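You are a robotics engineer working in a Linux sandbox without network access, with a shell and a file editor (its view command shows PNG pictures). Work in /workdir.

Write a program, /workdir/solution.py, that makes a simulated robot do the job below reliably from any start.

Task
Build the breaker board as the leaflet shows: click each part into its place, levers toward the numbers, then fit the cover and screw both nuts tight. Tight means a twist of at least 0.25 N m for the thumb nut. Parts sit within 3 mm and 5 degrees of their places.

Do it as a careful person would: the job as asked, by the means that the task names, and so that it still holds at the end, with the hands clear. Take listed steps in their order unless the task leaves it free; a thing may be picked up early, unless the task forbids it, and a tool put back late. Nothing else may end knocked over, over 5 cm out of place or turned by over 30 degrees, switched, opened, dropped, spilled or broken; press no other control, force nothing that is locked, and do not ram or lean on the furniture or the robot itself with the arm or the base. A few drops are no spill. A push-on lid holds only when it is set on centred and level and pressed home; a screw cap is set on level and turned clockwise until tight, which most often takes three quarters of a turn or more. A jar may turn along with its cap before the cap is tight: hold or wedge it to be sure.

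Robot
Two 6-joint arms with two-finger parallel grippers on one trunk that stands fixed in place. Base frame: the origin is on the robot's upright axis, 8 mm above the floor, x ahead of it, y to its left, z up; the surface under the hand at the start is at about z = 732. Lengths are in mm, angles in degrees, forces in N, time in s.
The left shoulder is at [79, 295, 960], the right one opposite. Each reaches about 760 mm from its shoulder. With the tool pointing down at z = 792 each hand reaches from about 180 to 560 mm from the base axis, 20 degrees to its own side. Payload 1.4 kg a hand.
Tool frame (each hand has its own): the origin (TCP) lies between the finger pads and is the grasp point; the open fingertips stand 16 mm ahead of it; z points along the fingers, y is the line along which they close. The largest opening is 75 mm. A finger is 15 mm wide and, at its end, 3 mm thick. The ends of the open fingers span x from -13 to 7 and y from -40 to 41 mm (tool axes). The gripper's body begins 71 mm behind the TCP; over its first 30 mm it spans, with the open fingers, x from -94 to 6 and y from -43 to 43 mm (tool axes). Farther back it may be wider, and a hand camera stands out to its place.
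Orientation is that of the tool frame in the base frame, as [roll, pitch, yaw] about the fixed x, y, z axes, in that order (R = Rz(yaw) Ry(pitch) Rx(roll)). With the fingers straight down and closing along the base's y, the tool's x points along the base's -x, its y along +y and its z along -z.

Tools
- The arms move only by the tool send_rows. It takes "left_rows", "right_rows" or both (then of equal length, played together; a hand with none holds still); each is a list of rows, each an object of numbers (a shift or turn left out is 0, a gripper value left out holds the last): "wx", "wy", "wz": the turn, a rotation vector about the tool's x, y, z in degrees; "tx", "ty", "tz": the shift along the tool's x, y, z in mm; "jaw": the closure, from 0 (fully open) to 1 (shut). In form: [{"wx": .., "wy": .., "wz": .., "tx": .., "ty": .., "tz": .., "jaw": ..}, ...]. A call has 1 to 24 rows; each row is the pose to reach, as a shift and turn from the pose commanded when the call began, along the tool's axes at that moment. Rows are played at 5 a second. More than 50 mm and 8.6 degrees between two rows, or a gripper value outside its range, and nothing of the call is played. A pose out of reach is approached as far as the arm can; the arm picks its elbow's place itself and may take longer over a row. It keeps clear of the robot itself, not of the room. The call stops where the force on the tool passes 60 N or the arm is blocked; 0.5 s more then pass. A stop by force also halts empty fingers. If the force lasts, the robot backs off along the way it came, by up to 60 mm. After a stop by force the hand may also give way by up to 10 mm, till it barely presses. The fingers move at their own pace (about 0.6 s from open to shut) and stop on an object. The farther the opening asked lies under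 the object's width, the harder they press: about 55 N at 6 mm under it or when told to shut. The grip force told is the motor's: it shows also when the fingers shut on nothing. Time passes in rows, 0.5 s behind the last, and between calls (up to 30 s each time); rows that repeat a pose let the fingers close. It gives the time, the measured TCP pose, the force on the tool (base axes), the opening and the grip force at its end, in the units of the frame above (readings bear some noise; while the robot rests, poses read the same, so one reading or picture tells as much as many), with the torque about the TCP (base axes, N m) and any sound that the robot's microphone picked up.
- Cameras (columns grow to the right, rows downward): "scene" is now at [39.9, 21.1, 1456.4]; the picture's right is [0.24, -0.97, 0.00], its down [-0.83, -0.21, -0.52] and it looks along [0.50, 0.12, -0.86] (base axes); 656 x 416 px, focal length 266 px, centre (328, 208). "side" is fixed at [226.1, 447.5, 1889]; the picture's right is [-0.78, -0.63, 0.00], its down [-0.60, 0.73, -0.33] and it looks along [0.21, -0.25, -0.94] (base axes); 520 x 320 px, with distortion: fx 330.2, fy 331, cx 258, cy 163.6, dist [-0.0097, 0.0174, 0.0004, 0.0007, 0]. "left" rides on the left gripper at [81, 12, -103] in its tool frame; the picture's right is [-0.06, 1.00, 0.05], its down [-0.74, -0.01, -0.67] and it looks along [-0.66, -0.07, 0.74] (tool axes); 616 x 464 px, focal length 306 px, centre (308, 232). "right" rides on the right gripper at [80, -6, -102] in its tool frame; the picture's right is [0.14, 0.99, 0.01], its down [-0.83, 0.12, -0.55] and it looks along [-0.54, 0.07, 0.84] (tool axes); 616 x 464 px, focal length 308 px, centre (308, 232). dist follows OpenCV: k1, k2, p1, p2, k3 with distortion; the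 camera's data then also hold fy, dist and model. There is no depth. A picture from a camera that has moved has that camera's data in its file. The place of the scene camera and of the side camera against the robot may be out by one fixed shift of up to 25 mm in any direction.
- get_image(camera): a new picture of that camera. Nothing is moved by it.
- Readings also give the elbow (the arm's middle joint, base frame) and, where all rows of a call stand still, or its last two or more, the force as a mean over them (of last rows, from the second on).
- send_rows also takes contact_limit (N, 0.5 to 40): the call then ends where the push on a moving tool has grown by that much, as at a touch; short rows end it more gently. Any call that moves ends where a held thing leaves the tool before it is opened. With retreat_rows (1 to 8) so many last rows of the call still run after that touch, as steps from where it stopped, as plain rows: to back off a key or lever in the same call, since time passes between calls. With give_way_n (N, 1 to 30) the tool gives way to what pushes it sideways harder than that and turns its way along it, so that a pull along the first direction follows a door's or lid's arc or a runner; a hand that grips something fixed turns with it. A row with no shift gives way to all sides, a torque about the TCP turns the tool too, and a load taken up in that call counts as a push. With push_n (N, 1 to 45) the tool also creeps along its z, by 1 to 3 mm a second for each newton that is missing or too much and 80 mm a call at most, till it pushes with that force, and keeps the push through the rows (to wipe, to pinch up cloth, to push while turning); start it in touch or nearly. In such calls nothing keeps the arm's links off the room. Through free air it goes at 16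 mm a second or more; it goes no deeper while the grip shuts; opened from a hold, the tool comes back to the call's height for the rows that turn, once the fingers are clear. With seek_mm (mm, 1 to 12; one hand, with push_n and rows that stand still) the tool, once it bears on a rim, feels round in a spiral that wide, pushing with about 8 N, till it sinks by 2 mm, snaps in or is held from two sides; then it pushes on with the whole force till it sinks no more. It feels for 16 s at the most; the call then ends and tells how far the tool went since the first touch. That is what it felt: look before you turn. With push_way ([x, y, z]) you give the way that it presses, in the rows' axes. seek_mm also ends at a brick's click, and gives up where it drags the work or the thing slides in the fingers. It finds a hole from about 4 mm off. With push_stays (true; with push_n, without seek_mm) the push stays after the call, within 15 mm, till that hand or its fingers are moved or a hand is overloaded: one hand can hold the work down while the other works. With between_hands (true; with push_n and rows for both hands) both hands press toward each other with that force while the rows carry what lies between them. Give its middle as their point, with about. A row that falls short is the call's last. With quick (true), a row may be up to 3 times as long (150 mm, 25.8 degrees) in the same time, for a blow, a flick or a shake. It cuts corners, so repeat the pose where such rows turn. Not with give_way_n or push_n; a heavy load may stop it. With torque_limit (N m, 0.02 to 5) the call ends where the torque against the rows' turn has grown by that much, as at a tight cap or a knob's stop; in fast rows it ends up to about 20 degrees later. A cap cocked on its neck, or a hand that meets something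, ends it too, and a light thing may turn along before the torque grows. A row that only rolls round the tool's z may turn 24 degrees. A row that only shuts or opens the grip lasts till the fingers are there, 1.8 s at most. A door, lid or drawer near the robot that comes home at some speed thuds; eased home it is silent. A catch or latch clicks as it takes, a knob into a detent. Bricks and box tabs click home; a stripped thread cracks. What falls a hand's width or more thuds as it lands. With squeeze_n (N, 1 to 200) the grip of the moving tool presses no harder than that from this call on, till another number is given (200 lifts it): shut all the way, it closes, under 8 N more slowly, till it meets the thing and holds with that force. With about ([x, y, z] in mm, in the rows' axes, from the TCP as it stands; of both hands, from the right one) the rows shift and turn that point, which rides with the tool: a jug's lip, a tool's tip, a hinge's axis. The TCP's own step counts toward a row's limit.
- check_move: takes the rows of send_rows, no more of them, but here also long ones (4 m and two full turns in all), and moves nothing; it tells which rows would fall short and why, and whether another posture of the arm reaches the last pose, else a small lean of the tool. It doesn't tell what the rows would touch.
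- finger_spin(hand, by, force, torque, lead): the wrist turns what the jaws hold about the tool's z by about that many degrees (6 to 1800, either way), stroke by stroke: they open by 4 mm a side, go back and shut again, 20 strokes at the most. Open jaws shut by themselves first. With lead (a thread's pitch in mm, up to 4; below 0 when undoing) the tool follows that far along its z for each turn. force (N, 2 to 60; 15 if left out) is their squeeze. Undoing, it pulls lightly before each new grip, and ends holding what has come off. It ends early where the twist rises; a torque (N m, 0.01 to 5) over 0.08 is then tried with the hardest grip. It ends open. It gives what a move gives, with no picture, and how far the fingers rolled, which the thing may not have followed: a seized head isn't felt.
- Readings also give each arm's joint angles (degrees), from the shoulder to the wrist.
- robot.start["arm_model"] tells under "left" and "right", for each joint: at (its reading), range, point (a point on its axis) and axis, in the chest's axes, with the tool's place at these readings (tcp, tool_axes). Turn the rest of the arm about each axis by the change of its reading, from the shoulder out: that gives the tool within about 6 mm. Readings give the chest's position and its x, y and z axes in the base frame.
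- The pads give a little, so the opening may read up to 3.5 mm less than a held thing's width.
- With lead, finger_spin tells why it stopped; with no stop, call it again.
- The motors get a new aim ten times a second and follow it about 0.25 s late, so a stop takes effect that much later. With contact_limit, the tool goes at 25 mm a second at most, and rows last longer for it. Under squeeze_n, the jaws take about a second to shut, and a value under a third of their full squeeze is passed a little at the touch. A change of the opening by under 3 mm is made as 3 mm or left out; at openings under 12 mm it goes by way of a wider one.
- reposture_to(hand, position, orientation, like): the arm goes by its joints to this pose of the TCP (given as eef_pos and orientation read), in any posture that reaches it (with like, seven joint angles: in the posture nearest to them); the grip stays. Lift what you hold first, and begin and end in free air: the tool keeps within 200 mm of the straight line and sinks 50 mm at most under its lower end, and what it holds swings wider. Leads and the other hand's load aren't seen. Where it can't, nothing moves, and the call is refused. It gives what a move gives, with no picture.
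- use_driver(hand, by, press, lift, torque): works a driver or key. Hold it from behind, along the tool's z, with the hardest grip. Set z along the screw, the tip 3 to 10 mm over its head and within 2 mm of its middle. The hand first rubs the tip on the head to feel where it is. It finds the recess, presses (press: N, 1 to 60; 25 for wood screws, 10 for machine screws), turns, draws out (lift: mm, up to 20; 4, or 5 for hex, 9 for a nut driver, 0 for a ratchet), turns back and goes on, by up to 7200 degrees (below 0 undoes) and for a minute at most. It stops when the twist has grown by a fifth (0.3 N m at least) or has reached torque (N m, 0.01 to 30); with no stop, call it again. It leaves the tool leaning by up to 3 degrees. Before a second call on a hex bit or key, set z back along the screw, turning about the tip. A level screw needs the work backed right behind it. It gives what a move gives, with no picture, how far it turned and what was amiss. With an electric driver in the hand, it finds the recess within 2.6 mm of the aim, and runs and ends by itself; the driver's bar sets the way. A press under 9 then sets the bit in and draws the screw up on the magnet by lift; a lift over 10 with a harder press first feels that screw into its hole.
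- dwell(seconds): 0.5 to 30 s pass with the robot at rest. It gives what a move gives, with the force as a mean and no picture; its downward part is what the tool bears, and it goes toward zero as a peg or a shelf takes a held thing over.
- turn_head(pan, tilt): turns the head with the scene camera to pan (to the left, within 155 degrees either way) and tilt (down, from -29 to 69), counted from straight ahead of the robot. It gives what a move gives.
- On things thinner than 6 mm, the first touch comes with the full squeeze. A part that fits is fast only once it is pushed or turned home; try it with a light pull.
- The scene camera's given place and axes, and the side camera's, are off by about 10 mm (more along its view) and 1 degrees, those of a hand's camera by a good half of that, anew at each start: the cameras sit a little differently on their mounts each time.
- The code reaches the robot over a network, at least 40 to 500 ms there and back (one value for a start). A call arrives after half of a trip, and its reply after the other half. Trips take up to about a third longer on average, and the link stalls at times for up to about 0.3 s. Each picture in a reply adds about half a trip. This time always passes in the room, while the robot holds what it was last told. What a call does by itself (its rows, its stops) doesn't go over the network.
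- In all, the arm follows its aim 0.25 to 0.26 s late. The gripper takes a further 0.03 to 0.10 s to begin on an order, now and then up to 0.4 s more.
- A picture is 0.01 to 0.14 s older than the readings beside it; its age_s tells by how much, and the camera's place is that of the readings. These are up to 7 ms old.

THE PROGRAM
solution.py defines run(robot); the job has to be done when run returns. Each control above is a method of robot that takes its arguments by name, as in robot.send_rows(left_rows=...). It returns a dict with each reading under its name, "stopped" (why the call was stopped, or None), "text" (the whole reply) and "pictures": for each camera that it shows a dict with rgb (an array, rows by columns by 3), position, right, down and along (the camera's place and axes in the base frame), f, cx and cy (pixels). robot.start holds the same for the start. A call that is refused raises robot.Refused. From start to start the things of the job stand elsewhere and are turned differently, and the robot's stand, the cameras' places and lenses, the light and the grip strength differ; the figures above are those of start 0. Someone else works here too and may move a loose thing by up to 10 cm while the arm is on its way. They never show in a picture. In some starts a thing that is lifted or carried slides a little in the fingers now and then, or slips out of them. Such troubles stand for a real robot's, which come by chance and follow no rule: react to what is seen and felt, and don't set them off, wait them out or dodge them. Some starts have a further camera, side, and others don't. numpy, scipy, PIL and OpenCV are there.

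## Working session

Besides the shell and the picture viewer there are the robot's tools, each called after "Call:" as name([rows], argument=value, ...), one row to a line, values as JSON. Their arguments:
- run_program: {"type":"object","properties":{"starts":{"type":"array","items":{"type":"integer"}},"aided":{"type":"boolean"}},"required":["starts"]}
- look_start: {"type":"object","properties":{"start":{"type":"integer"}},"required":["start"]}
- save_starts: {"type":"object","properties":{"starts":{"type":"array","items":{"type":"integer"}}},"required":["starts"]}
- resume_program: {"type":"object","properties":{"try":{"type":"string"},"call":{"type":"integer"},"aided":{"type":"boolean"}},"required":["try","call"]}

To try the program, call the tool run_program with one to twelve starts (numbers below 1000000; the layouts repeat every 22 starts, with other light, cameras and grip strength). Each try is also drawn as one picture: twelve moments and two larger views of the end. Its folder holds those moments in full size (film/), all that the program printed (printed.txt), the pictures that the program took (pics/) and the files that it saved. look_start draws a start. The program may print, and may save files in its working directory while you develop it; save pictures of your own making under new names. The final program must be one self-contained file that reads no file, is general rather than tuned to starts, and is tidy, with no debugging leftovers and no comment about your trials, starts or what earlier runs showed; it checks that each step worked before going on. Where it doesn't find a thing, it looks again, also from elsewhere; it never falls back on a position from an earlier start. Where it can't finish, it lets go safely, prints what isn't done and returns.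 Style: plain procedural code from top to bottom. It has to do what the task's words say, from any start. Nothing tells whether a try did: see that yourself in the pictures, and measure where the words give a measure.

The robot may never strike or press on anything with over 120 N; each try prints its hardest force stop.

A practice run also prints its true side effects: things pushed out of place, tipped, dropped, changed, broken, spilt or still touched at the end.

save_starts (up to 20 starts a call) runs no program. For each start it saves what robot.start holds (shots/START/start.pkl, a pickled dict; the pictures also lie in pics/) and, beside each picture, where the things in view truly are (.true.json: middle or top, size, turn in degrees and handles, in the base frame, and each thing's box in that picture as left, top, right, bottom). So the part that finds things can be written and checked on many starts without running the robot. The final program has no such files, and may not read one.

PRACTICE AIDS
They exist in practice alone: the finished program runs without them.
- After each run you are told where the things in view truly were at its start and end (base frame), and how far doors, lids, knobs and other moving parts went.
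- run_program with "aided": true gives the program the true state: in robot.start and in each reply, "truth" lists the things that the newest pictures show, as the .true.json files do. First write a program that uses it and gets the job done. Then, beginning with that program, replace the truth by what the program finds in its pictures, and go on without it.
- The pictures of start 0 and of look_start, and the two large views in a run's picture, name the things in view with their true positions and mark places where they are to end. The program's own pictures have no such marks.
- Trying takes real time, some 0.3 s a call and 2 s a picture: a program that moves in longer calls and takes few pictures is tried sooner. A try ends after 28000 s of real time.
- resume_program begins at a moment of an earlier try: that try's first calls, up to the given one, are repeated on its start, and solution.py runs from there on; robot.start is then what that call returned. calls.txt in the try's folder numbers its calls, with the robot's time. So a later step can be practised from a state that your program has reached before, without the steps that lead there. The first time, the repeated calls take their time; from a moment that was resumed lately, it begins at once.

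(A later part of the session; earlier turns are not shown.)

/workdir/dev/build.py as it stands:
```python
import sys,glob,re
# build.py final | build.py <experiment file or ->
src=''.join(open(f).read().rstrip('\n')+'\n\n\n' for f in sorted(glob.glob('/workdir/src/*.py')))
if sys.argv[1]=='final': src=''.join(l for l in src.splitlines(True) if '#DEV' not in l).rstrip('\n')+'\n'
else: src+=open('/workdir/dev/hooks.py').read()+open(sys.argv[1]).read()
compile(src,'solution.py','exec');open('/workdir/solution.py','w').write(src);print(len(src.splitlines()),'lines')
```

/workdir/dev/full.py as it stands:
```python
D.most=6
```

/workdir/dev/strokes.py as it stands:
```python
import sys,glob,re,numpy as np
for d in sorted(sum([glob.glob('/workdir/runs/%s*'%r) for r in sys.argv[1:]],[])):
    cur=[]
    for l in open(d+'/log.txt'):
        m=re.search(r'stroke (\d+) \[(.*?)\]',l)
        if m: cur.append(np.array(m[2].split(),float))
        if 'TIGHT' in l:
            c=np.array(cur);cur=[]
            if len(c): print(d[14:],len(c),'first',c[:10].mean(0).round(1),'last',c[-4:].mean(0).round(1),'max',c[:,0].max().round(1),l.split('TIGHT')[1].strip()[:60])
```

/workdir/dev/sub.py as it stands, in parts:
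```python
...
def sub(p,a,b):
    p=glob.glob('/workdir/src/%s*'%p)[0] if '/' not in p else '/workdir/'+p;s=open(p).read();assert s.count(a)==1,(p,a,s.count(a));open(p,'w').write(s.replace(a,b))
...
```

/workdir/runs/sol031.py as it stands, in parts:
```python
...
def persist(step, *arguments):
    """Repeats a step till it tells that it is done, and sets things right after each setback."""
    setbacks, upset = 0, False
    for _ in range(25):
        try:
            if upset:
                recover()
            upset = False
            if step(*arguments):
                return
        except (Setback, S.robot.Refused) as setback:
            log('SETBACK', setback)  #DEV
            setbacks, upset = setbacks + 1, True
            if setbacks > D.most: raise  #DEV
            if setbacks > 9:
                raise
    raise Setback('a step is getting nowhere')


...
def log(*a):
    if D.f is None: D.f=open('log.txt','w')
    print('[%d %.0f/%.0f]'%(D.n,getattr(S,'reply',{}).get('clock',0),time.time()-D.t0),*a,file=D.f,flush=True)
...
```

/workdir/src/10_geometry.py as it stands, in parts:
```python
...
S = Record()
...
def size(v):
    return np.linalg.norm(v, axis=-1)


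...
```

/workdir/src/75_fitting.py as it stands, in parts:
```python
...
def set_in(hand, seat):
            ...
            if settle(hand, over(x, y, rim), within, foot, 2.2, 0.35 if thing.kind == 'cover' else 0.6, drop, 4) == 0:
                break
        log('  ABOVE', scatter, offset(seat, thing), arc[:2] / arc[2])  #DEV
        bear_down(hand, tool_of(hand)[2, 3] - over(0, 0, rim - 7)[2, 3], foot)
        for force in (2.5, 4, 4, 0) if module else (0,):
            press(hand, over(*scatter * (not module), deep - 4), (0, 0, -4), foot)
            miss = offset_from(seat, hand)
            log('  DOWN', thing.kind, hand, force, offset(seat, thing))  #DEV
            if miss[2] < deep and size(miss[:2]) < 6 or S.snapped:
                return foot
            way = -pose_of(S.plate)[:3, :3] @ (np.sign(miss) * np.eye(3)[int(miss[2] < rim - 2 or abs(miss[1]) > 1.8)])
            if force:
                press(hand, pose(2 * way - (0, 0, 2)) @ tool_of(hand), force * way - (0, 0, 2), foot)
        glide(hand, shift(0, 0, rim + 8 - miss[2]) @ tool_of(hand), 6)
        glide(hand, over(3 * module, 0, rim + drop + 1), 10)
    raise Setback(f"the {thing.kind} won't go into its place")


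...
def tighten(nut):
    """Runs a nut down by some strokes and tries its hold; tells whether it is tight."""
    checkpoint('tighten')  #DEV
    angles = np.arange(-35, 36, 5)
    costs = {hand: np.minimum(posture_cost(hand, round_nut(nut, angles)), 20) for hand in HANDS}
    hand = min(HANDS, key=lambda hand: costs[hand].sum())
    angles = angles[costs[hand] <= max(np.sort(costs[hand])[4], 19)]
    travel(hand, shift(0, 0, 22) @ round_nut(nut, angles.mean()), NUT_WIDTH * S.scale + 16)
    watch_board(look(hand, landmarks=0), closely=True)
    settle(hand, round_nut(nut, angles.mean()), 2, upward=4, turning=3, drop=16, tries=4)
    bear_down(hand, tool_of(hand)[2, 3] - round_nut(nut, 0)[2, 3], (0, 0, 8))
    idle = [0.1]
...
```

```bash
cd /workdir && cat dev/sub.py && python3 - <<'E'
exec(open('/workdir/dev/sub.py').read())
sub('75',"""            if miss[2] < deep and size(miss[:2]) < 6 or S.snapped:
""","""            if miss[2] < deep + 2 * (module and size(miss[:2]) < 1) and size(miss[:2]) < 6 or S.snapped:
""")
sub('75',"np.arange(-35, 36, 5)","np.arange(-30, 31, 5)")
sub('80',"except (Setback, S.robot.Refused) as setback:\n            log('SETBACK', setback)  #DEV","except (Setback, S.robot.Refused, ValueError) as setback:\n            log('SETBACK', setback, traceback.format_exc() * isinstance(setback, ValueError))  #DEV")
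E
python3 dev/build.py dev/full.py; cat src/10_geometry.py src/20_shapes.py src/30_vision.py
```

```text
import glob
def sub(p,a,b):
    p=glob.glob('/workdir/src/%s*'%p)[0] if '/' not in p else '/workdir/'+p;s=open(p).read();assert s.count(a)==1,(p,a,s.count(a));open(p,'w').write(s.replace(a,b))
def redef(p,name,new):
    import re
    p=glob.glob('/workdir/src/%s*'%p)[0];s=open(p).read();m=re.search(r'^def %s\(.*?(?=^\S|\Z)'%name,s,re.S|re.M);assert m,name
    open(p,'w').write((s[:m.start()]+(new.strip('\n')+'\n\n\n' if new else '')+s[m.end():]).rstrip('\n')+'\n')
2432 lines
"""Builds the breaker board: bars, modules, cover and thumb nuts, in the leaflet's order.

Lengths are in mm and angles in degrees. A pose is a 4 x 4 matrix; a twist is a small
change of a pose in its own axes (three shifts, three turns).
"""
from contextlib import suppress
from itertools import product
from types import SimpleNamespace as Record

import cv2
import numpy as np
from scipy.spatial.distance import cdist
from scipy.spatial.transform import Rotation

S = Record()
HANDS = ('left', 'right')
OTHER = {'left': 'right', 'right': 'left'}
SIDE = {'left': 1, 'right': -1}


# ---------------------------------------------------------------- poses

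def turn(vector):
    return cv2.Rodrigues(np.radians(np.asarray(vector, float)))[0]


def pose(place=(0, 0, 0), axes=np.eye(3)):
    T = np.eye(4)
    T[:3, :3], T[:3, 3] = axes, place
    return T


def shift(x, y, z):
    return pose((x, y, z))


def rot(axis, angle):
    """Turn about x, y or z (0, 1, 2); an array of angles gives an array of poses."""
    angle = np.radians(angle)
    i, j = (axis + 1) % 3, (axis + 2) % 3
    T = np.zeros(np.shape(angle) + (4, 4))
    T[..., axis, axis] = T[..., 3, 3] = 1
    T[..., i, i] = T[..., j, j] = np.cos(angle)
    T[..., j, i] = np.sin(angle)
    T[..., i, j] = -T[..., j, i]
    return T


def inv(T):
    return np.linalg.inv(T)


def nudge(change):
    return pose(change[:3], turn(change[3:6]))


def twist(T):
    return np.r_[T[:3, 3], Rotation.from_matrix(T[:3, :3]).as_rotvec(degrees=True)]


def carry(T, points):
    return points @ np.swapaxes(T[..., :3, :3], -1, -2) + (T[..., None, :3, 3] if T.ndim > 2 else T[:3, 3])


def adjoint(T):
    """Takes a twist in the frame T into the frame that T is given in."""
    A = np.zeros((6, 6))
    A[:3, :3] = A[3:, 3:] = T[:3, :3]
    A[:3, 3:] = np.radians(np.cross(T[:3, 3], T[:3, :3].T).T)
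    return A


def between(A, B, part):
    return pose(A[:3, 3] + part * (B[:3, 3] - A[:3, 3]), A[:3, :3] @ turn(part * twist(inv(A) @ B)[3:]))


def size(v):
    return np.linalg.norm(v, axis=-1)


def unit(v):
    return v / (size(v)[..., None] + 1e-12)


def ramp(x, zero, one):
    return np.clip((x - zero) / (one - zero), 0, 1)


def wrap(angle):
    return (angle + 180) % 360 - 180


def bearing(v):
    return np.degrees(np.arctan2(v[..., 1], v[..., 0]))


def corners(low, high):
    return np.array([[x, y, z] for x in (low[0], high[0]) for y in (low[1], high[1]) for z in (low[2], high[2])], float)


# ---------------------------------------------------------------- arms

UPPER_ARM, FOREARM, WRIST, TOOL = 264.0, (245.0, 60.0), 74.0, (44.0, 0.0, 166.3)
FLANGE = rot(1, 90)
JOINT_AXES = (2, 1, 1, 1, 2, 0)
MASSES = ((1, 1.5, (0, 0, 132)), (2, 1.0, (122, 0, 55)), (3, 0.47, (50, 0, 50)), (4, 0.4, (0, 0, 0)), (5, 0.75, (70, 0, 0)))
SHOULDER = {hand: np.array([60.0, 300.0 * SIDE[hand], 960.0]) for hand in HANDS}


def links(hand, q):
    """Frames of the six joints and of the tool; q is swing, shoulder, elbow, pitch, yaw, roll."""
    q = np.asarray(q, float)
    steps = ((SHOULDER[hand], 2), ((20, 0, 0), 1), ((0, 0, UPPER_ARM), 1),
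             ((FOREARM[0], 0, FOREARM[1]), 1), ((WRIST, 0, 0), 2), ((0, 0, 0), 0))
    T, frames = np.eye(4), []
    for i, (place, axis) in enumerate(steps):
        T = T @ pose(place) @ rot(axis, q[..., i])
        frames.append(T)
    return frames + [T @ (FLANGE @ pose(TOOL))]


def forward(hand, q):
    return links(hand, q)[-1]


def inverse(hand, T):
    """Joint angles for tool poses; the arm is stretched where they are out of reach."""
    wrist = T[..., :3, 3] - T[..., :3, :3] @ np.array(TOOL) - SHOULDER[hand]
    swing = bearing(wrist)
    A = rot(2, -swing) @ T @ FLANGE.T
    pitch = np.arctan2(-A[..., 2, 0], A[..., 0, 0])
    x = size(wrist[..., :2]) - 20 - WRIST * np.cos(pitch)
    z = wrist[..., 2] + WRIST * np.sin(pitch)
    span, fore = np.hypot(x, z), np.hypot(*FOREARM)
    span = np.clip(span, 30, UPPER_ARM + fore - 0.01)
    shoulder = np.arctan2(x, z) - np.arccos((span ** 2 + UPPER_ARM ** 2 - fore ** 2) / (2 * span * UPPER_ARM))
    elbow = np.arccos((span ** 2 - UPPER_ARM ** 2 - fore ** 2) / (2 * UPPER_ARM * fore)) - np.arctan2(*FOREARM)
    rest = [shoulder, elbow, pitch - shoulder - elbow, np.arcsin(np.clip(A[..., 1, 0], -1, 1)),
            np.arctan2(-A[..., 1, 2], A[..., 1, 1])]
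    return np.stack([swing] + [np.degrees(angle) for angle in rest], -1)


def jacobian(hand, q):
    """The tool's twist for one degree of each joint."""
    frames = links(hand, q)
    back = inv(frames[-1])
    return np.stack([adjoint(back @ frames[i])[:, 3 + axis] for i, axis in enumerate(JOINT_AXES)], 1)


def weight_torques(hand, q):
    """About what the arm's own weight puts on each joint, in N m."""
    frames, torques = links(hand, q), np.zeros(6)
    for link, mass, centre in MASSES:
        place = carry(frames[link], np.array(centre))
        for i, axis in enumerate(JOINT_AXES[:link + 1]):
            lever = place - frames[i][:3, 3]
            torques[i] += 0.00981 * mass * (lever[0] * frames[i][1, axis] - lever[1] * frames[i][0, axis])
    return torques


def tool_down(place, heading=0.0, tilt=0.0):
    """A tool pose with the fingers down, then tilted toward the heading."""
    return pose(place) @ rot(2, heading) @ rot(1, 180 - tilt)


# ---------------------------------------------------------------- shapes

PAINTS = ('table', 'grey', 'white', 'slate', 'steel', 'black', 'brass', 'brass top', 'hole',
          'red', 'orange', 'yellow', 'green', 'blue', 'purple')
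ROUND = -1


def solid_edges(index, low, high, bevel, spacing):
    """Rows of: place, direction, the two faces' normals, rounding and solid, along each edge."""
    rows, axes = [], np.eye(3)
    flat = high[2] - low[2] < 0.3
    if bevel == ROUND:
        middle, radius = (low + high) / 2, (high[0] - low[0]) / 2
        for angle in np.linspace(0, 2 * np.pi, 24 if radius > 8 else 12 if radius > 2.7 else 6, endpoint=False):
            out = np.array([np.cos(angle), np.sin(angle), 0])
            for z, up in ((high[2], 1), (low[2], -1))[:1 if flat else 2]:
                rows.append(np.r_[middle[:2] + radius * out[:2], z, np.cross(axes[2], out), out, up * axes[2], 0, index])
        for z in np.arange(low[2] + 2, high[2] - 1, 2.5):
            for way in (1, -1):
                rows.append(np.r_[middle[:2], z, way * axes[2], np.zeros(6), radius, index])
        return rows
    for k in range(3):
        i, j = (k + 1) % 3, (k + 2) % 3
        length = high[k] - low[k] - (0, 2, 1)[k] * bevel
        count = 0 if length < 2.9 else int(np.ceil(min(length / spacing, 7.1 * np.sqrt(length) / spacing) - 0.013))
        for a, b in ((-1, -1), (-1, 1), (1, -1), (1, 1)):
            if flat and (a * axes[i] + b * axes[j])[2] < 0:
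                continue
            radius = bevel if k == 0 and b > 0 else 0
            for n in range(count):
                place = np.zeros(3)
                place[k] = low[k] + (k == 1) * bevel + length * (n + 0.5) / count
                place[i] = high[i] - radius if a > 0 else low[i] + radius
                place[j] = high[j] - radius if b > 0 else low[j] + radius
                rows.append(np.r_[place, axes[k], a * axes[i], b * axes[j], radius, index])
    return rows


def make_shape(solids, spacing=3.0):
    """A solid is (paint, x0, x1, y0, y1, z0, z1, r): a box whose top edges along x are rounded by r,
    or an upright cylinder where r is ROUND."""
    numbers = np.array([solid[1:] for solid in solids], float)
    ends = np.sort(numbers[:, :6].reshape(-1, 3, 2))
    low, high, bevel = ends[..., 0], ends[..., 1], numbers[:, 6]
    edges = np.array([row for i in range(len(solids)) for row in solid_edges(i, low[i], high[i], bevel[i], spacing)])
    hulls = [edges[(edges[:, 13] == i) & (edges[:, 12] == 0), :3] if bevel[i] == ROUND else corners(low[i], high[i])
             for i in range(len(solids))]
    least, most = np.minimum(low.min(0), 0), high.max(0)
    return Record(solids=solids, low=low, high=high, round=np.flatnonzero(bevel == ROUND), edges=edges, hulls=hulls,
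                  paint=np.array([PAINTS.index(solid[0]) for solid in solids]),
                  box=corners(least, most), middle=(least + most) / 2)


def cast(shape, eye, rays):
    """First hits of rays in the shape's frame: distance in ray lengths, solid (-1: none) and face."""
    rays = np.where(np.abs(rays) < 1e-9, 1e-9, rays)
    near, far = [], []
    for k in range(3):
        a = (shape.low[:, k] - eye[k]) / rays[:, k, None]
        b = (shape.high[:, k] - eye[k]) / rays[:, k, None]
        near.append(np.minimum(a, b))
        far.append(np.maximum(a, b))
    for i in shape.round:
        start = eye[:2] - (shape.low[i, :2] + shape.high[i, :2]) / 2
        a, b = (rays[:, :2] ** 2).sum(1), rays[:, :2] @ start
        root = b * b - a * (start @ start - (shape.high[i, 0] - shape.low[i, 0]) ** 2 / 4)
        root = np.sign(root) * np.sqrt(np.abs(root))
        near[0][:, i] = near[1][:, i] = (-b - root) / a
        far[0][:, i] = far[1][:, i] = (-b + root) / a
    enter = np.maximum(np.maximum(near[0], near[1]), near[2])
    enter[(enter > np.minimum(np.minimum(far[0], far[1]), far[2])) | (enter < 0)] = 1e6
    solid, each = enter.argmin(1), np.arange(len(rays))
    distance = enter[each, solid]
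    return distance, np.where(distance < 1e6, solid, -1), np.argmax([n[each, solid] for n in near], 0)


# ---------------------------------------------------------------- pictures

def told_pose(picture):
    axes = np.c_[picture['right'], picture['down'], picture['along']]
    return pose(picture['position'], Rotation.from_matrix(axes).as_matrix())


def make_view(picture, white):
    """A picture with its colour cast taken out, and the camera's data."""
    rgb = cv2.GaussianBlur(picture['rgb'].astype(np.float32), (0, 0), 0.6)
    burnt = ramp(rgb.min(2, keepdims=True), 205, 245)
    rgb = (rgb / (white * (1 - burnt) + burnt)).astype(np.float32)
    hue, saturation, value = cv2.split(cv2.cvtColor(cv2.GaussianBlur(rgb, (0, 0), 0.6), cv2.COLOR_RGB2HSV))
    return Record(rgb=rgb, hue=hue, saturation=saturation * value / (value + 4), value=value, maps={},
                  told=told_pose(picture), f=picture['f'],
                  centre=np.array([picture['cx'], picture['cy']]) - 0.5, free=np.ones(value.shape, np.float32),
                  table=(30.0, 0.38, 110.0))


def project(view, points):
    return view.f * points[..., :2] / np.maximum(points[..., 2:], 5) + view.centre


def sample(image, pixels):
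    pixels = np.asarray(pixels, np.float32)
    grid = pixels if pixels.ndim == 3 else pixels[None]
    out = cv2.remap(image, np.ascontiguousarray(grid), None, cv2.INTER_LINEAR)
    return out if pixels.ndim == 3 else out[0]


def fill(image, pixels, value):
    hull = cv2.convexHull(np.round(np.clip(pixels, -4000, 4000) * 16).astype(np.int32))
    cv2.fillConvexPoly(image, hull, value, cv2.LINE_8, 4)


def learn_table(view, where):
    chosen = (where > 0) & (np.abs(wrap(view.hue - 32)) < 35) & (view.saturation > 0.12)
    if chosen.sum() > 500:
        hue, saturation, value = (layer[chosen][::7] for layer in (view.hue, view.saturation, view.value))
        view.table = (float(np.median(wrap(hue))), float(np.median(saturation)), float(np.median(value)))
    view.maps = {}


def likeness(view, paint):
    """How well each pixel fits a paint, from 0 to 1."""
    if paint in view.maps:
        return view.maps[paint]
    name, sat = PAINTS[paint], view.saturation
    table_hue, table_sat, table_value = view.table
    light = view.value / table_value

    def tint(hue, width, pale, full):
        return ramp(np.abs(wrap(view.hue - hue)), width + 7, width) * ramp(sat, pale, full)

    strong = max(table_sat + 0.08, 0.46)
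    plain = ramp(sat * ramp(np.abs(wrap(view.hue - table_hue)), 90, 40), 0.75 * table_sat, 0.35 * table_sat)
    plain = plain * ramp(sat, 0.40, 0.24)
    if name == 'table':
        out = tint(table_hue, 22, 0.35 * table_sat, 0.75 * table_sat) * ramp(sat, table_sat + 0.3, table_sat + 0.14)
    elif name == 'grey':
        out = plain * ramp(light, 0.42, 0.65)
    elif name == 'white':
        out = plain * ramp(light, 0.5, 1.35)
    elif name == 'slate':
        out = plain * ramp(light, 0.3, 0.6)
    elif name == 'steel':
        out = plain * ramp(light, 0.25, 0.5)
    elif name == 'black':
        out = ramp(light, 0.75, 0.4) * ramp(sat * light, 0.17, 0.08)
    elif name in ('brass', 'brass top'):
        out = tint(42, 24, 0.2, 0.35) * ramp(sat * view.hue - table_sat * table_hue, -9, 10)
    elif name == 'hole':
        out = ramp(view.value / (cv2.morphologyEx(view.value, cv2.MORPH_CLOSE, np.ones((21, 21))) + 1), 1.15, 0.6)
    else:
        out = tint(*{'red': (0, 15, strong, strong + 0.14), 'orange': (22, 8, strong, strong + 0.16),
                     'yellow': (48, 11, strong, strong + 0.16), 'green': (132, 30, 0.22, 0.4),
                     'blue': (222, 17, 0.3, 0.48), 'purple': (269, 19, 0.24, 0.4)}[name])
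    view.maps[paint] = out.astype(np.float32)
    return view.maps[paint]


def soft_likeness(view, paint, blur):
    if (paint, blur) not in view.maps:
        width = (2 * blur + 1,) * 2
        view.maps[paint, blur] = cv2.blur(cv2.blur(likeness(view, paint), width), width)
    return view.maps[paint, blur]


def facing_edges(shape, eye):
    """Edge points that the shape itself doesn't hide: rows, places, the way across and the paints on both sides."""
    E = shape.edges
    sight = unit(E[:, :3] - eye)
    first, second = (sight * E[:, 6:9]).sum(1) < 0, (sight * E[:, 9:12]).sum(1) < 0
    rows = np.flatnonzero(first | second | ~E[:, 6:9].any(1))
    E, sight, crease = E[rows], sight[rows], (first & second)[rows]
    outward = unit(E[:, 6:9] + E[:, 9:12])
    across = unit(np.cross(E[:, 3:6], sight))
    across *= np.where((across * outward).sum(1) < 0, -1, 1)[:, None]
    X = E[:, :3] + E[:, 12:13] * np.where(crease[:, None], outward, across)
    if shape.low is None:
        return rows, X, across, np.outer(shape.paint, np.ones(len(X), int))
    aside = across * (0.2 + 0.45 * E[:, 12:13])
    depth, solid, face = (a.reshape(2, -1) for a in cast(shape, eye, np.r_[X - aside, X + aside] - eye))
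    depth = (depth - 1) * size(X - eye)
    paint = np.where(solid < 0, 0, shape.paint[solid])
    slack = 1.5 + 1.5 * E[:, 12]
    keep = (solid == E[:, 13]).any(0) & (depth.min(0) > -slack) & (solid[0] >= 0)
    keep &= (paint[0] != paint[1]) | (face[0] != face[1]) | (np.abs(depth[0] - depth[1]) > 4 * slack)
    keep &= ~(crease & (solid[0] == solid[1]) & (E[:, 12] > 0.7)) & (paint != PAINTS.index('black')).any(0)
    return rows[keep], X[keep], across[keep], paint[:, keep]


def visible_edges(view, shape, T, others=(), masked=True):
    """The shape's edges that show at the pose T in the camera's frame; others may hide them."""
    rows, X, across, paint = facing_edges(shape, inv(T)[:3, 3] / S.scale)
    Y = carry(T, X * S.scale)
    pixel = project(view, Y)
    keep = (Y[:, 2] > 30) & (np.abs(pixel - view.centre) < view.centre - 3).all(1)
    if masked and keep.any():
        keep &= sample(view.free, pixel) > 0.99
    for other, place in others:
        if keep.any():
            back = inv(place)
            keep[keep] = cast(other, back[:3, 3] / S.scale, Y[keep] @ back[:3, :3].T / S.scale)[0] > 0.995
    X, Y, pixel = X[keep] * S.scale, Y[keep], pixel[keep]
    normal = across[keep] @ T[:3, :3].T
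    slope = across[keep] * (view.f / Y[:, 2] / size(normal[:, :2]))[:, None]
    return Record(rows=rows[keep], X=X, Y=Y, pixel=pixel, normal=unit(normal[:, :2]), paint=paint[:, keep],
                  J=np.c_[slope, np.radians(np.cross(X, slope))])


def edge_points(view, edges, reach):
    """For each edge, its likeliest offsets in pixels and how much each counts."""
    steps = np.arange(-reach - 2, reach + 2.01, 0.5)
    grid = edges.pixel[:, None] + steps[:, None] * edges.normal[:, None]
    along = edges.normal[:, None, ::-1] * [1, -1]
    colour = sum(sample(view.rgb, grid + k * along) for k in (-1, 0, 1)) / 3
    rise = size(colour[:, 2:] - colour[:, :-2])
    fit = np.zeros((2,) + grid.shape[:2])
    for paint in np.unique(edges.paint):
        rows = (edges.paint == paint).any(0)
        values = sample(likeness(view, paint), grid[rows])
        for side in (0, 1):
            fit[side, edges.paint[side] == paint] = values[edges.paint[side, rows] == paint]
    outside = edges.paint[1] == 0
    fit[1, outside] = np.maximum(fit[1, outside], 1 - 0.7 * fit[0, outside])
    before, peak, after = rise[:, 2:-4], rise[:, 3:-3], rise[:, 4:-2]
    value = colour.mean(2)
    contrast = peak / (value[:, 4:-4] + 25)
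    worth = ramp(contrast, 0.015, 0.09) * (0.2 + 0.8 * fit[0, :, :-8]) * (0.2 + 0.8 * fit[1, :, 8:])
    shade = np.select([edges.paint == PAINTS.index('black'), edges.paint == PAINTS.index('white')], [-1, 1])
    wrong = (shade[1] - shade[0])[:, None] * (value[:, 5:-3] - value[:, 3:-5]) < 0
    worth *= np.where(wrong, np.where(outside[:, None], 0.6, 0.05), 1) * (peak >= before) * (peak > after)
    worth *= sample(view.free, grid[:, 4:-4]) > 0.99
    offset = steps[4:-4] + np.clip(0.25 * (before - after) / np.minimum(before - 2 * peak + after, -1e-6), -0.3, 0.3)
    best = np.argsort(-worth * (1 - 0.4 * np.abs(offset) / reach), 1)[:, :2 + reach // 3]
    return np.take_along_axis(offset, best, 1), np.take_along_axis(worth, best, 1)


def rough_fit(view, shape, T, doubt, others=()):
    """Searches the poses that the doubt (a twist's covariance) allows for the best match of paints."""
    values, vectors = np.linalg.eigh(doubt)
    root = vectors * np.sqrt(np.maximum(values, 1e-12))
    tries = S.random.normal(size=(1200, 6)) * 1.25
    tries[0] = 0
    best, blur = np.zeros(6), None
    for _ in range(6):
        now = T @ nudge(root @ best)
        edges = visible_edges(view, shape, now, others, masked=False)
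        rows = np.flatnonzero(edges.paint[0] != edges.paint[1])
        if len(rows) < 8:
            break
        rows = S.random.permutation(rows)[:150]
        X, Y, normal, paints = edges.X[rows], edges.Y[rows], edges.normal[rows], edges.paint[:, rows]
        if blur is None:
            blur = min(np.median(size(edges.J @ root)) / 2.5, np.ptp(edges.pixel, axis=0).min() / 8, 7)
        width = int(max(1, round(blur)))
        moves = [project(view, carry(now @ nudge(0.01 * way), X)) - edges.pixel[rows] for way in root.T]
        pixel = (project(view, Y) + np.tensordot(tries - best, 100 * np.array(moves), 1)).astype(np.float32)
        gain = np.zeros(pixel.shape[:2], np.float32)
        for paint in np.unique(paints):
            use = (paints == paint).any(0)
            step = (normal[use] * (width + 0.7) * np.where(paints[0, use] == paint, -1, 1)[:, None]).astype(np.float32)
            image = soft_likeness(view, paint, width)
            gain[:, use] += sample(image, pixel[:, use] + step) - sample(image, pixel[:, use] - step)
        free = sample(view.free, pixel)
        score = (gain * free + 0.15 * (1 - free)).mean(1) - 0.004 * (tries ** 2).sum(1)
        elite = tries[np.argsort(-score)[:25]]
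        best = elite[0]
        spread = np.linalg.cholesky(np.cov(elite.T) + 1e-5 * np.eye(6))
        tries = elite[S.random.integers(0, 25, 400) ** 2 // 25] + 0.6 * S.random.normal(size=(400, 6)) @ spread.T
        tries[0] = best
        blur *= 0.65
    return T @ nudge(root @ best)


def fine_fit(view, shape, T, expected, doubt, others=()):
    """Draws the shape's edges onto the picture's. Gives the pose, what the edges tell and how many agree."""
    doubt = doubt + 1e-8 * np.eye(6)
    prior = inv(doubt)
    for reach, starts, widths in ((8, 24, (3.0, 2.2, 1.6, 1.2, 1.2)), (3, 1, (1.2, 0.9, 0.7, 0.7))):
        edges = visible_edges(view, shape, T, others)
        if len(edges.rows) < 10:
            return None
        offsets, worth = edge_points(view, edges, reach)
        each, off = np.arange(len(offsets)), twist(inv(expected) @ T)
        steps = S.random.normal(size=(starts, 6)) @ np.linalg.cholesky(doubt).T
        steps *= np.minimum(1, np.linspace(0, reach, starts) / np.abs(steps @ edges.J.T).max(1))[:, None]
        trust = 4 / (1 + len(each) / 60)
        for width in widths:
            weights = worth / (1 + ((offsets - (steps @ edges.J.T)[..., None]) / width) ** 2) ** 2
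            choice, weight = weights.argmax(2), weights.max(2)
            H, g = trust * (edges.J.T * weight[:, None]) @ edges.J, trust * (weight * offsets[each, choice]) @ edges.J
            steps = np.linalg.solve(H + prior, (g - prior @ off)[..., None])[..., 0]
        best = np.argmax(trust * weight.sum(1) - 0.5 * ((steps + off) @ prior * (steps + off)).sum(1))
        step, choice, weight, H, g = (rows[best] for rows in (steps, choice, weight, H, g))
        T = T @ nudge(step)
    miss = offsets[each, choice] - edges.J @ step
    agree = ramp(worth[each, choice], 0.05, 0.4) * ramp(np.abs(miss), 1.6, 0.7)
    telling = np.where(edges.paint[0] != edges.paint[1], 1, 0.3)
    off = twist(inv(expected) @ T)
    return Record(T=T, scale=S.scale, H=H, g=g - H @ step, match=agree @ telling / telling.sum(), count=telling.sum(),
                  strain=off @ prior @ off, edges=edges, weight=weight)


def fit_shape(view, shape, T, doubt, others=(), good=0.7):
    """The best fit near the pose T in the camera's frame, or None where too little shows."""
    fits = [fine_fit(view, shape, T, T, doubt, others)]
    for _ in range(2):
        if fits[-1] is not None and fits[-1].match > good:
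            break
        fits.append(fine_fit(view, shape, rough_fit(view, shape, T, doubt, others), T, doubt, others))
        good -= 0.1
    fits = [fit for fit in fits if fit is not None]
    return max(fits, key=lambda fit: fit.match * fit.count / (fit.count + 10) - 0.002 * fit.strain, default=None)
```

Call:
run_program(starts=[74,77,79,82,86,102])

```text
start 74: the program ran to its end; ended at 1934 s after 1263 calls; force stops 0; side effects: none; picture: runs/034_start74/film.png
truly, at the start (base frame, mm): breaker board back plate middle [523.0, -26.0, 783.0], turned -93.0 degrees; breaker board cover middle [577.0, 347.0, 781.0], turned -83.0 degrees; main switch middle [296.0, 295.0, 767.0], turned -150.0 degrees; earth leakage unit middle [744.0, -253.0, 767.0], turned 94.0 degrees; surge arrester middle [346.0, -299.0, 784.0], turned -69.0 degrees; stove circuit breaker middle [421.0, 360.0, 784.0], turned 69.0 degrees; geyser circuit breaker middle [374.0, 238.0, 784.0], turned 97.0 degrees; plug circuit breaker middle [553.0, -257.0, 784.0], turned -104.0 degrees; plug circuit breaker middle [445.0, -327.0, 784.0], turned -100.0 degrees; light circuit breaker middle [687.0, -338.0, 784.0], turned 104.0 degrees; light circuit breaker middle [520.0, -207.0, 784.0], turned 76.0 degrees; blanking module middle [294.0, 396.0, 758.0], turned -101.0 degrees; neutral bar middle [309.0, 158.0, 755.0], turned -9.0 degrees; earth bar middle [341.0, -95.0, 755.0], turned -4.0 degrees; thumb nut middle [374.0, -177.0, 756.0], turned -17.0 degrees; thumb nut middle [421.0, 6.0, 756.0], turned 31.0 degrees
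truly, at the end (base frame, mm): breaker board back plate middle [379.0, 6.0, 783.0], turned -97.0 degrees; breaker board cover middle [379.0, 5.0, 787.0], turned -97.0 degrees; main switch middle [378.0, 101.0, 791.0], turned -97.0 degrees; earth leakage unit middle [374.0, 63.0, 791.0], turned -96.0 degrees; surge arrester middle [371.0, 35.0, 791.0], turned -97.0 degrees; stove circuit breaker middle [368.0, 17.0, 791.0], turned -97.0 degrees; geyser circuit breaker middle [366.0, -2.0, 791.0], turned -96.0 degrees; plug circuit breaker middle [362.0, -40.0, 791.0], turned -97.0 degrees; plug circuit breaker middle [364.0, -21.0, 791.0], turned -96.0 degrees; light circuit breaker middle [358.0, -77.0, 791.0], turned -97.0 degrees; light circuit breaker middle [360.0, -59.0, 791.0], turned -97.0 degrees; blanking module middle [356.0, -96.0, 787.0], turned 83.0 degrees; neutral bar middle [432.0, 57.0, 768.0], turned 83.0 degrees; earth bar middle [419.0, -56.0, 768.0], turned 84.0 degrees; thumb nut middle [382.0, 135.0, 809.0], turned 23.0 degrees; thumb nut middle [353.0, -120.0, 809.0], turned -11.0 degrees
The board is built.

start 77: the program ran to its end; ended at 2040 s after 1320 calls; force stops 0; side effects: none; picture: runs/034_start77/film.png
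truly, at the start (base frame, mm): breaker board back plate middle [561.0, 131.0, 769.0], turned -85.0 degrees; breaker board cover middle [689.0, 450.0, 768.0], turned -107.0 degrees; main switch middle [456.0, 587.0, 754.0], turned -74.0 degrees; earth leakage unit middle [388.0, 53.0, 754.0], turned -122.0 degrees; surge arrester middle [544.0, 405.0, 770.0], turned 56.0 degrees; stove circuit breaker middle [592.0, -153.0, 770.0], turned 46.0 degrees; geyser circuit breaker middle [450.0, -317.0, 770.0], turned -81.0 degrees; plug circuit breaker middle [602.0, -102.0, 770.0], turned -120.0 degrees; plug circuit breaker middle [498.0, 357.0, 770.0], turned 94.0 degrees; light circuit breaker middle [502.0, -390.0, 770.0], turned -129.0 degrees; light circuit breaker middle [667.0, -272.0, 770.0], turned 54.0 degrees; blanking module middle [381.0, 448.0, 744.0], turned 26.0 degrees; neutral bar middle [351.0, -81.0, 742.0], turned -91.0 degrees; earth bar middle [474.0, -96.0, 742.0], turned -112.0 degrees; thumb nut middle [394.0, -170.0, 743.0], turned -36.0 degrees; thumb nut middle [447.0, 257.0, 743.0], turned 62.0 degrees
truly, at the end (base frame, mm): breaker board back plate middle [402.0, 2.0, 769.0], turned -91.0 degrees; breaker board cover middle [403.0, 2.0, 774.0], turned -91.0 degrees; main switch middle [392.0, 96.0, 777.0], turned -91.0 degrees; earth leakage unit middle [392.0, 58.0, 777.0], turned -91.0 degrees; surge arrester middle [391.0, 30.0, 777.0], turned -91.0 degrees; stove circuit breaker middle [391.0, 12.0, 777.0], turned -91.0 degrees; geyser circuit breaker middle [391.0, -7.0, 777.0], turned -91.0 degrees; plug circuit breaker middle [390.0, -45.0, 777.0], turned -91.0 degrees; plug circuit breaker middle [391.0, -26.0, 777.0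], turned -91.0 degrees; light circuit breaker middle [390.0, -64.0, 777.0], turned -91.0 degrees; light circuit breaker middle [390.0, -82.0, 777.0], turned -91.0 degrees; blanking module middle [390.0, -101.0, 773.0], turned 89.0 degrees; neutral bar middle [450.0, 58.0, 755.0], turned -90.0 degrees; earth bar middle [448.0, -55.0, 755.0], turned 90.0 degrees; thumb nut middle [389.0, -125.0, 796.0], turned 6.0 degrees; thumb nut middle [393.0, 130.0, 796.0], turned -44.0 degrees
The board is built.

start 79: the program ran to its end; ended at 2201 s after 1345 calls; force stops 0; side effects: none; picture: runs/034_start79/film.png
truly, at the start (base frame, mm): breaker board back plate middle [560.0, 77.0, 773.0], turned -90.0 degrees; breaker board cover middle [557.0, 409.0, 771.0], turned -88.0 degrees; main switch middle [262.0, 534.0, 757.0], turned 140.0 degrees; earth leakage unit middle [475.0, -271.0, 757.0], turned 91.0 degrees; surge arrester middle [676.0, -115.0, 773.0], turned 108.0 degrees; stove circuit breaker middle [565.0, -396.0, 773.0], turned 88.0 degrees; geyser circuit breaker middle [414.0, 273.0, 773.0], turned 107.0 degrees; plug circuit breaker middle [537.0, -148.0, 773.0], turned 114.0 degrees; plug circuit breaker middle [308.0, 305.0, 773.0], turned -94.0 degrees; light circuit breaker middle [635.0, -207.0, 773.0], turned -104.0 degrees; light circuit breaker middle [653.0, -292.0, 773.0], turned -64.0 degrees; blanking module middle [286.0, 395.0, 747.0], turned -158.0 degrees; neutral bar middle [324.0, 154.0, 744.0], turned 65.0 degrees; earth bar middle [357.0, -114.0, 744.0], turned 135.0 degrees; thumb nut middle [545.0, -274.0, 746.0], turned 6.0 degrees; thumb nut middle [446.0, -83.0, 746.0], turned 80.0 degrees
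truly, at the end (base frame, mm): breaker board back plate middle [392.0, -4.0, 773.0], turned -83.0 degrees; breaker board cover middle [392.0, -3.0, 777.0], turned -83.0 degrees; main switch middle [368.0, 89.0, 781.0], turned -83.0 degrees; earth leakage unit middle [373.0, 51.0, 781.0], turned -83.0 degrees; surge arrester middle [377.0, 23.0, 781.0], turned -83.0 degrees; stove circuit breaker middle [379.0, 4.0, 781.0], turned -83.0 degrees; geyser circuit breaker middle [382.0, -15.0, 781.0], turned -83.0 degrees; plug circuit breaker middle [386.0, -53.0, 781.0], turned -83.0 degrees; plug circuit breaker middle [384.0, -34.0, 781.0], turned -83.0 degrees; light circuit breaker middle [389.0, -72.0, 781.0], turned -83.0 degrees; light circuit breaker middle [391.0, -91.0, 781.0], turned -83.0 degrees; blanking module middle [394.0, -110.0, 776.0], turned 97.0 degrees; neutral bar middle [432.0, 59.0, 758.0], turned 97.0 degrees; earth bar middle [446.0, -55.0, 758.0], turned -83.0 degrees; thumb nut middle [397.0, -134.0, 799.0], turned 82.0 degrees; thumb nut middle [364.0, 123.0, 799.0], turned 38.0 degrees
The board is built.

start 82: the program ran to its end; ended at 2530 s after 1363 calls; force stops 0; side effects: none; picture: runs/034_start82/film.png
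truly, at the start (base frame, mm): breaker board back plate middle [598.0, 75.0, 776.0], turned -79.0 degrees; breaker board cover middle [718.0, 394.0, 775.0], turned -110.0 degrees; main switch middle [347.0, -267.0, 760.0], turned -130.0 degrees; earth leakage unit middle [417.0, 558.0, 760.0], turned 168.0 degrees; surge arrester middle [483.0, -210.0, 777.0], turned 83.0 degrees; stove circuit breaker middle [428.0, 218.0, 777.0], turned -72.0 degrees; geyser circuit breaker middle [478.0, -170.0, 777.0], turned -89.0 degrees; plug circuit breaker middle [468.0, -285.0, 777.0], turned -82.0 degrees; plug circuit breaker middle [653.0, -236.0, 777.0], turned -75.0 degrees; light circuit breaker middle [506.0, -115.0, 777.0], turned -90.0 degrees; light circuit breaker middle [492.0, 453.0, 777.0], turned 80.0 degrees; blanking module middle [400.0, 335.0, 750.0], turned -33.0 degrees; neutral bar middle [390.0, -19.0, 747.0], turned 151.0 degrees; earth bar middle [444.0, 158.0, 747.0], turned -147.0 degrees; thumb nut middle [328.0, -137.0, 749.0], turned 79.0 degrees; thumb nut middle [445.0, 45.0, 749.0], turned 67.0 degrees
truly, at the end (base frame, mm): breaker board back plate middle [384.0, 9.0, 776.0], turned -89.0 degrees; breaker board cover middle [384.0, 10.0, 781.0], turned -89.0 degrees; main switch middle [370.0, 108.0, 785.0], turned -89.0 degrees; earth leakage unit middle [371.0, 68.0, 785.0], turned -89.0 degrees; surge arrester middle [372.0, 39.0, 785.0], turned -89.0 degrees; stove circuit breaker middle [372.0, 19.0, 785.0], turned -89.0 degrees; geyser circuit breaker middle [372.0, -1.0, 785.0], turned -89.0 degrees; plug circuit breaker middle [373.0, -20.0, 785.0], turned -89.0 degrees; plug circuit breaker middle [373.0, -40.0, 785.0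], turned -89.0 degrees; light circuit breaker middle [374.0, -60.0, 785.0], turned -89.0 degrees; light circuit breaker middle [374.0, -79.0, 785.0], turned -89.0 degrees; blanking module middle [374.0, -99.0, 780.0], turned 91.0 degrees; neutral bar middle [432.0, 69.0, 761.0], turned 90.0 degrees; earth bar middle [434.0, -49.0, 761.0], turned 90.0 degrees; thumb nut middle [375.0, -125.0, 804.0], turned -103.0 degrees; thumb nut middle [370.0, 143.0, 804.0], turned 27.0 degrees
The board is built.

start 86: the program ran to its end; ended at 2534 s after 1370 calls; force stops 0; side effects: none; picture: runs/034_start86/film.png
truly, at the start (base frame, mm): breaker board back plate middle [585.0, -99.0, 782.0], turned -116.0 degrees; breaker board cover middle [681.0, 226.0, 780.0], turned -111.0 degrees; main switch middle [370.0, 211.0, 765.0], turned -7.0 degrees; earth leakage unit middle [692.0, -478.0, 765.0], turned -139.0 degrees; surge arrester middle [443.0, -327.0, 783.0], turned 35.0 degrees; stove circuit breaker middle [474.0, 210.0, 783.0], turned -96.0 degrees; geyser circuit breaker middle [436.0, -388.0, 783.0], turned 39.0 degrees; plug circuit breaker middle [483.0, -505.0, 783.0], turned 101.0 degrees; plug circuit breaker middle [493.0, 150.0, 783.0], turned 83.0 degrees; light circuit breaker middle [563.0, -301.0, 783.0], turned 86.0 degrees; light circuit breaker middle [536.0, -434.0, 783.0], turned 88.0 degrees; blanking module middle [469.0, 282.0, 754.0], turned 77.0 degrees; neutral bar middle [328.0, -46.0, 751.0], turned -146.0 degrees; earth bar middle [447.0, 57.0, 751.0], turned 127.0 degrees; thumb nut middle [436.0, -91.0, 753.0], turned 45.0 degrees; thumb nut middle [401.0, 395.0, 753.0], turned -154.0 degrees
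truly, at the end (base frame, mm): breaker board back plate middle [351.0, -16.0, 782.0], turned -90.0 degrees; breaker board cover middle [351.0, -16.0, 787.0], turned -89.0 degrees; main switch middle [338.0, 87.0, 791.0], turned -90.0 degrees; earth leakage unit middle [338.0, 46.0, 791.0], turned -90.0 degrees; surge arrester middle [338.0, 15.0, 791.0], turned -90.0 degrees; stove circuit breaker middle [339.0, -6.0, 791.0], turned -90.0 degrees; geyser circuit breaker middle [339.0, -27.0, 791.0], turned -90.0 degrees; plug circuit breaker middle [339.0, -48.0, 791.0], turned -90.0 degrees; plug circuit breaker middle [339.0, -68.0, 791.0], turned -90.0 degrees; light circuit breaker middle [339.0, -110.0, 791.0], turned -90.0 degrees; light circuit breaker middle [339.0, -89.0, 791.0], turned -90.0 degrees; blanking module middle [340.0, -131.0, 786.0], turned -90.0 degrees; neutral bar middle [403.0, 46.0, 766.0], turned 90.0 degrees; earth bar middle [403.0, -78.0, 766.0], turned 91.0 degrees; thumb nut middle [339.0, -158.0, 811.0], turned 167.0 degrees; thumb nut middle [338.0, 125.0, 811.0], turned 93.0 degrees
The board is built.

start 102: the program ran to its end; ended at 2071 s after 1205 calls; force stops 0; side effects: none; picture: runs/034_start102/film.png
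truly, at the start (base frame, mm): breaker board back plate middle [525.0, 42.0, 778.0], turned -80.0 degrees; breaker board cover middle [579.0, 375.0, 777.0], turned -88.0 degrees; main switch middle [378.0, 542.0, 763.0], turned 23.0 degrees; earth leakage unit middle [314.0, -514.0, 763.0], turned -162.0 degrees; surge arrester middle [500.0, -207.0, 779.0], turned 63.0 degrees; stove circuit breaker middle [354.0, 147.0, 779.0], turned -113.0 degrees; geyser circuit breaker middle [450.0, -289.0, 779.0], turned -94.0 degrees; plug circuit breaker middle [598.0, -275.0, 779.0], turned -124.0 degrees; plug circuit breaker middle [392.0, -329.0, 779.0], turned -111.0 degrees; light circuit breaker middle [441.0, 314.0, 779.0], turned 84.0 degrees; light circuit breaker middle [557.0, -453.0, 779.0], turned -51.0 degrees; blanking module middle [316.0, 304.0, 754.0], turned -112.0 degrees; neutral bar middle [259.0, -286.0, 751.0], turned -78.0 degrees; earth bar middle [381.0, -153.0, 751.0], turned -167.0 degrees; thumb nut middle [311.0, -193.0, 752.0], turned -148.0 degrees; thumb nut middle [361.0, 27.0, 752.0], turned -136.0 degrees
truly, at the end (base frame, mm): breaker board back plate middle [334.0, -5.0, 778.0], turned -81.0 degrees; breaker board cover middle [334.0, -6.0, 783.0], turned -82.0 degrees; main switch middle [309.0, 85.0, 786.0], turned -82.0 degrees; earth leakage unit middle [315.0, 48.0, 786.0], turned -82.0 degrees; surge arrester middle [319.0, 21.0, 786.0], turned -82.0 degrees; stove circuit breaker middle [322.0, 2.0, 786.0], turned -81.0 degrees; geyser circuit breaker middle [324.0, -16.0, 786.0], turned -82.0 degrees; plug circuit breaker middle [330.0, -53.0, 786.0], turned -82.0 degrees; plug circuit breaker middle [327.0, -35.0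, 786.0], turned -82.0 degrees; light circuit breaker middle [333.0, -71.0, 786.0], turned -82.0 degrees; light circuit breaker middle [335.0, -90.0, 786.0], turned -81.0 degrees; blanking module middle [338.0, -108.0, 782.0], turned 99.0 degrees; neutral bar middle [372.0, 57.0, 764.0], turned 98.0 degrees; earth bar middle [388.0, -54.0, 764.0], turned 98.0 degrees; thumb nut middle [342.0, -132.0, 804.0], turned 5.0 degrees; thumb nut middle [304.0, 118.0, 804.0], turned -61.0 degrees
The board is built.
```

```bash
cd /workdir; python3 dev/sm.py 034 | fold -w 240; python3 dev/strokes.py 034
```

```text
== 034_start102 2056/2265 blan!l22:4@827 CAUGHT a.. ok nut!r0:8@930 a. SLIP T:True 32 nut~l1:1@1048 <<the nut isn't where it was @1064>> nut!l8:13@1074 a. tq T:True 32
== 034_start74 1919/2291 nut>r22:10@114 <<the nut isn't where it was @119>> ligb!r7:12@688 a. <<the light breaker didn't click @727>> nut!r0:9@975 a. tq T:True 36 nut!l0:10@1128 a. tq T:True 36
== 034_start77 2025/2369 stob>r52:15@518 SLIP << @541>> blan!l22:6@900 CAUGHT a. ok cov!l22:13@975 SLIP << @990>> nut!l0:8@1035 a. CUT( left joints allow a turn about the tool's z of: [30.0, -210.0]) << @1134>> tq T:True 8 nut!r0:8@1180 a. 
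tq T:True 34
== 034_start79 2184/2324 earb>l22:23@57 <<the earth bar isn't where it was @82>> maiw>l30:17@292 SLIP << @307>> stob>r38:15@539 SLIP << @553>> plur!r22:3@669 SLIP << @685>> blan>l0:25@902 SLIP << @919>> nut!l0:9@1079 a. tq T:True 32 nut!r0:
12@1206 a. tq T:True 33
== 034_start82 2513/2745 neul!l22:13@283 a. a. ok earl!l8:1@530 a.... a. ok cov!l23:12@1002 SLIP << @1017>> nut!l0:7@1066 a. tq T:True 41 nut!r0:7@1222 a. T:True 39
== 034_start86 2517/2776 neul!l7:10@175 a <<the neutral bar can't be made out in the fingers @234>> cov!l30:10@1032 a. a. ok nut!r0:6@1093 a. tq T:True 39 nut!l0:8@1231 a. tq T:True 37
034_start102 33 first [ 1.1 -0.2  1.3] last [ 0.9 -0.5  0.3] max 2.2 True 32 [0.08, 0.15, 0.49] 0.08 21.8
034_start102 33 first [-1.1  0.5 -0.3] last [ 1.4  0.7 -1.2] max 2.3 True 32 [0.09, 0.37, 0.51] 0.1 21.7
034_start74 37 first [0.1 0.6 1.1] last [-0.3  0.7  1.2] max 1.6 True 36 [-0.01, -0.13, 0.54] 0.1 22.1
034_start74 37 first [-1.4  1.1 -0.4] last [ 1.8  1.7 -1.2] max 2.3 True 36 [0.25, 0.42, 0.6] 0.09 22.6
034_start77 34 first [-1.8  0.6 -0.9] last [ 0.7  2.2 -1.2] max 2.3 True 8 [0.2, 0.23, 0.53] 0.1 22.4
034_start77 35 first [1.1 0.5 1.4] last [2.1 0.7 0.9] max 3.2 True 34 [0.35, -0.45, 0.53] 0.08 22.4
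034_start79 33 first [-0.7  0.  -0.6] last [ 0.8  1.1 -1.6] max 2.2 True 32 [0.15, 0.09, 0.58] 0.1 22.8
034_start79 34 first [ 1.4 -0.3 -0.6] last [ 1.   0.2 -0. ] max 2.5 True 33 [0.09, 0.14, 0.5] 0.09 22.8
034_start82 42 first [-1.2 -0.  -1.1] last [ 3.6 -0.5 -1.1] max 4.9 True 41 [-0.3, -0.47, 0.5] 0.08 22.5
034_start82 40 first [ 2.  -1.3 -0.1] last [ 1.  -1.1 -1.5] max 3.0 True 39 [0.29, 0.2, 0.6] 0.11 23.7
034_start86 40 first [1.5 1.  0.8] last [0.7 1.2 0.2] max 2.8 True 39 [0.23, 0.07, 0.56] 0.11 24.1
034_start86 38 first [-1.2 -0.6  0.2] last [ 2.2 -0.2 -0.1] max 3.3 True 37 [0.22, -0.28, 0.5] 0.09 24.1
```

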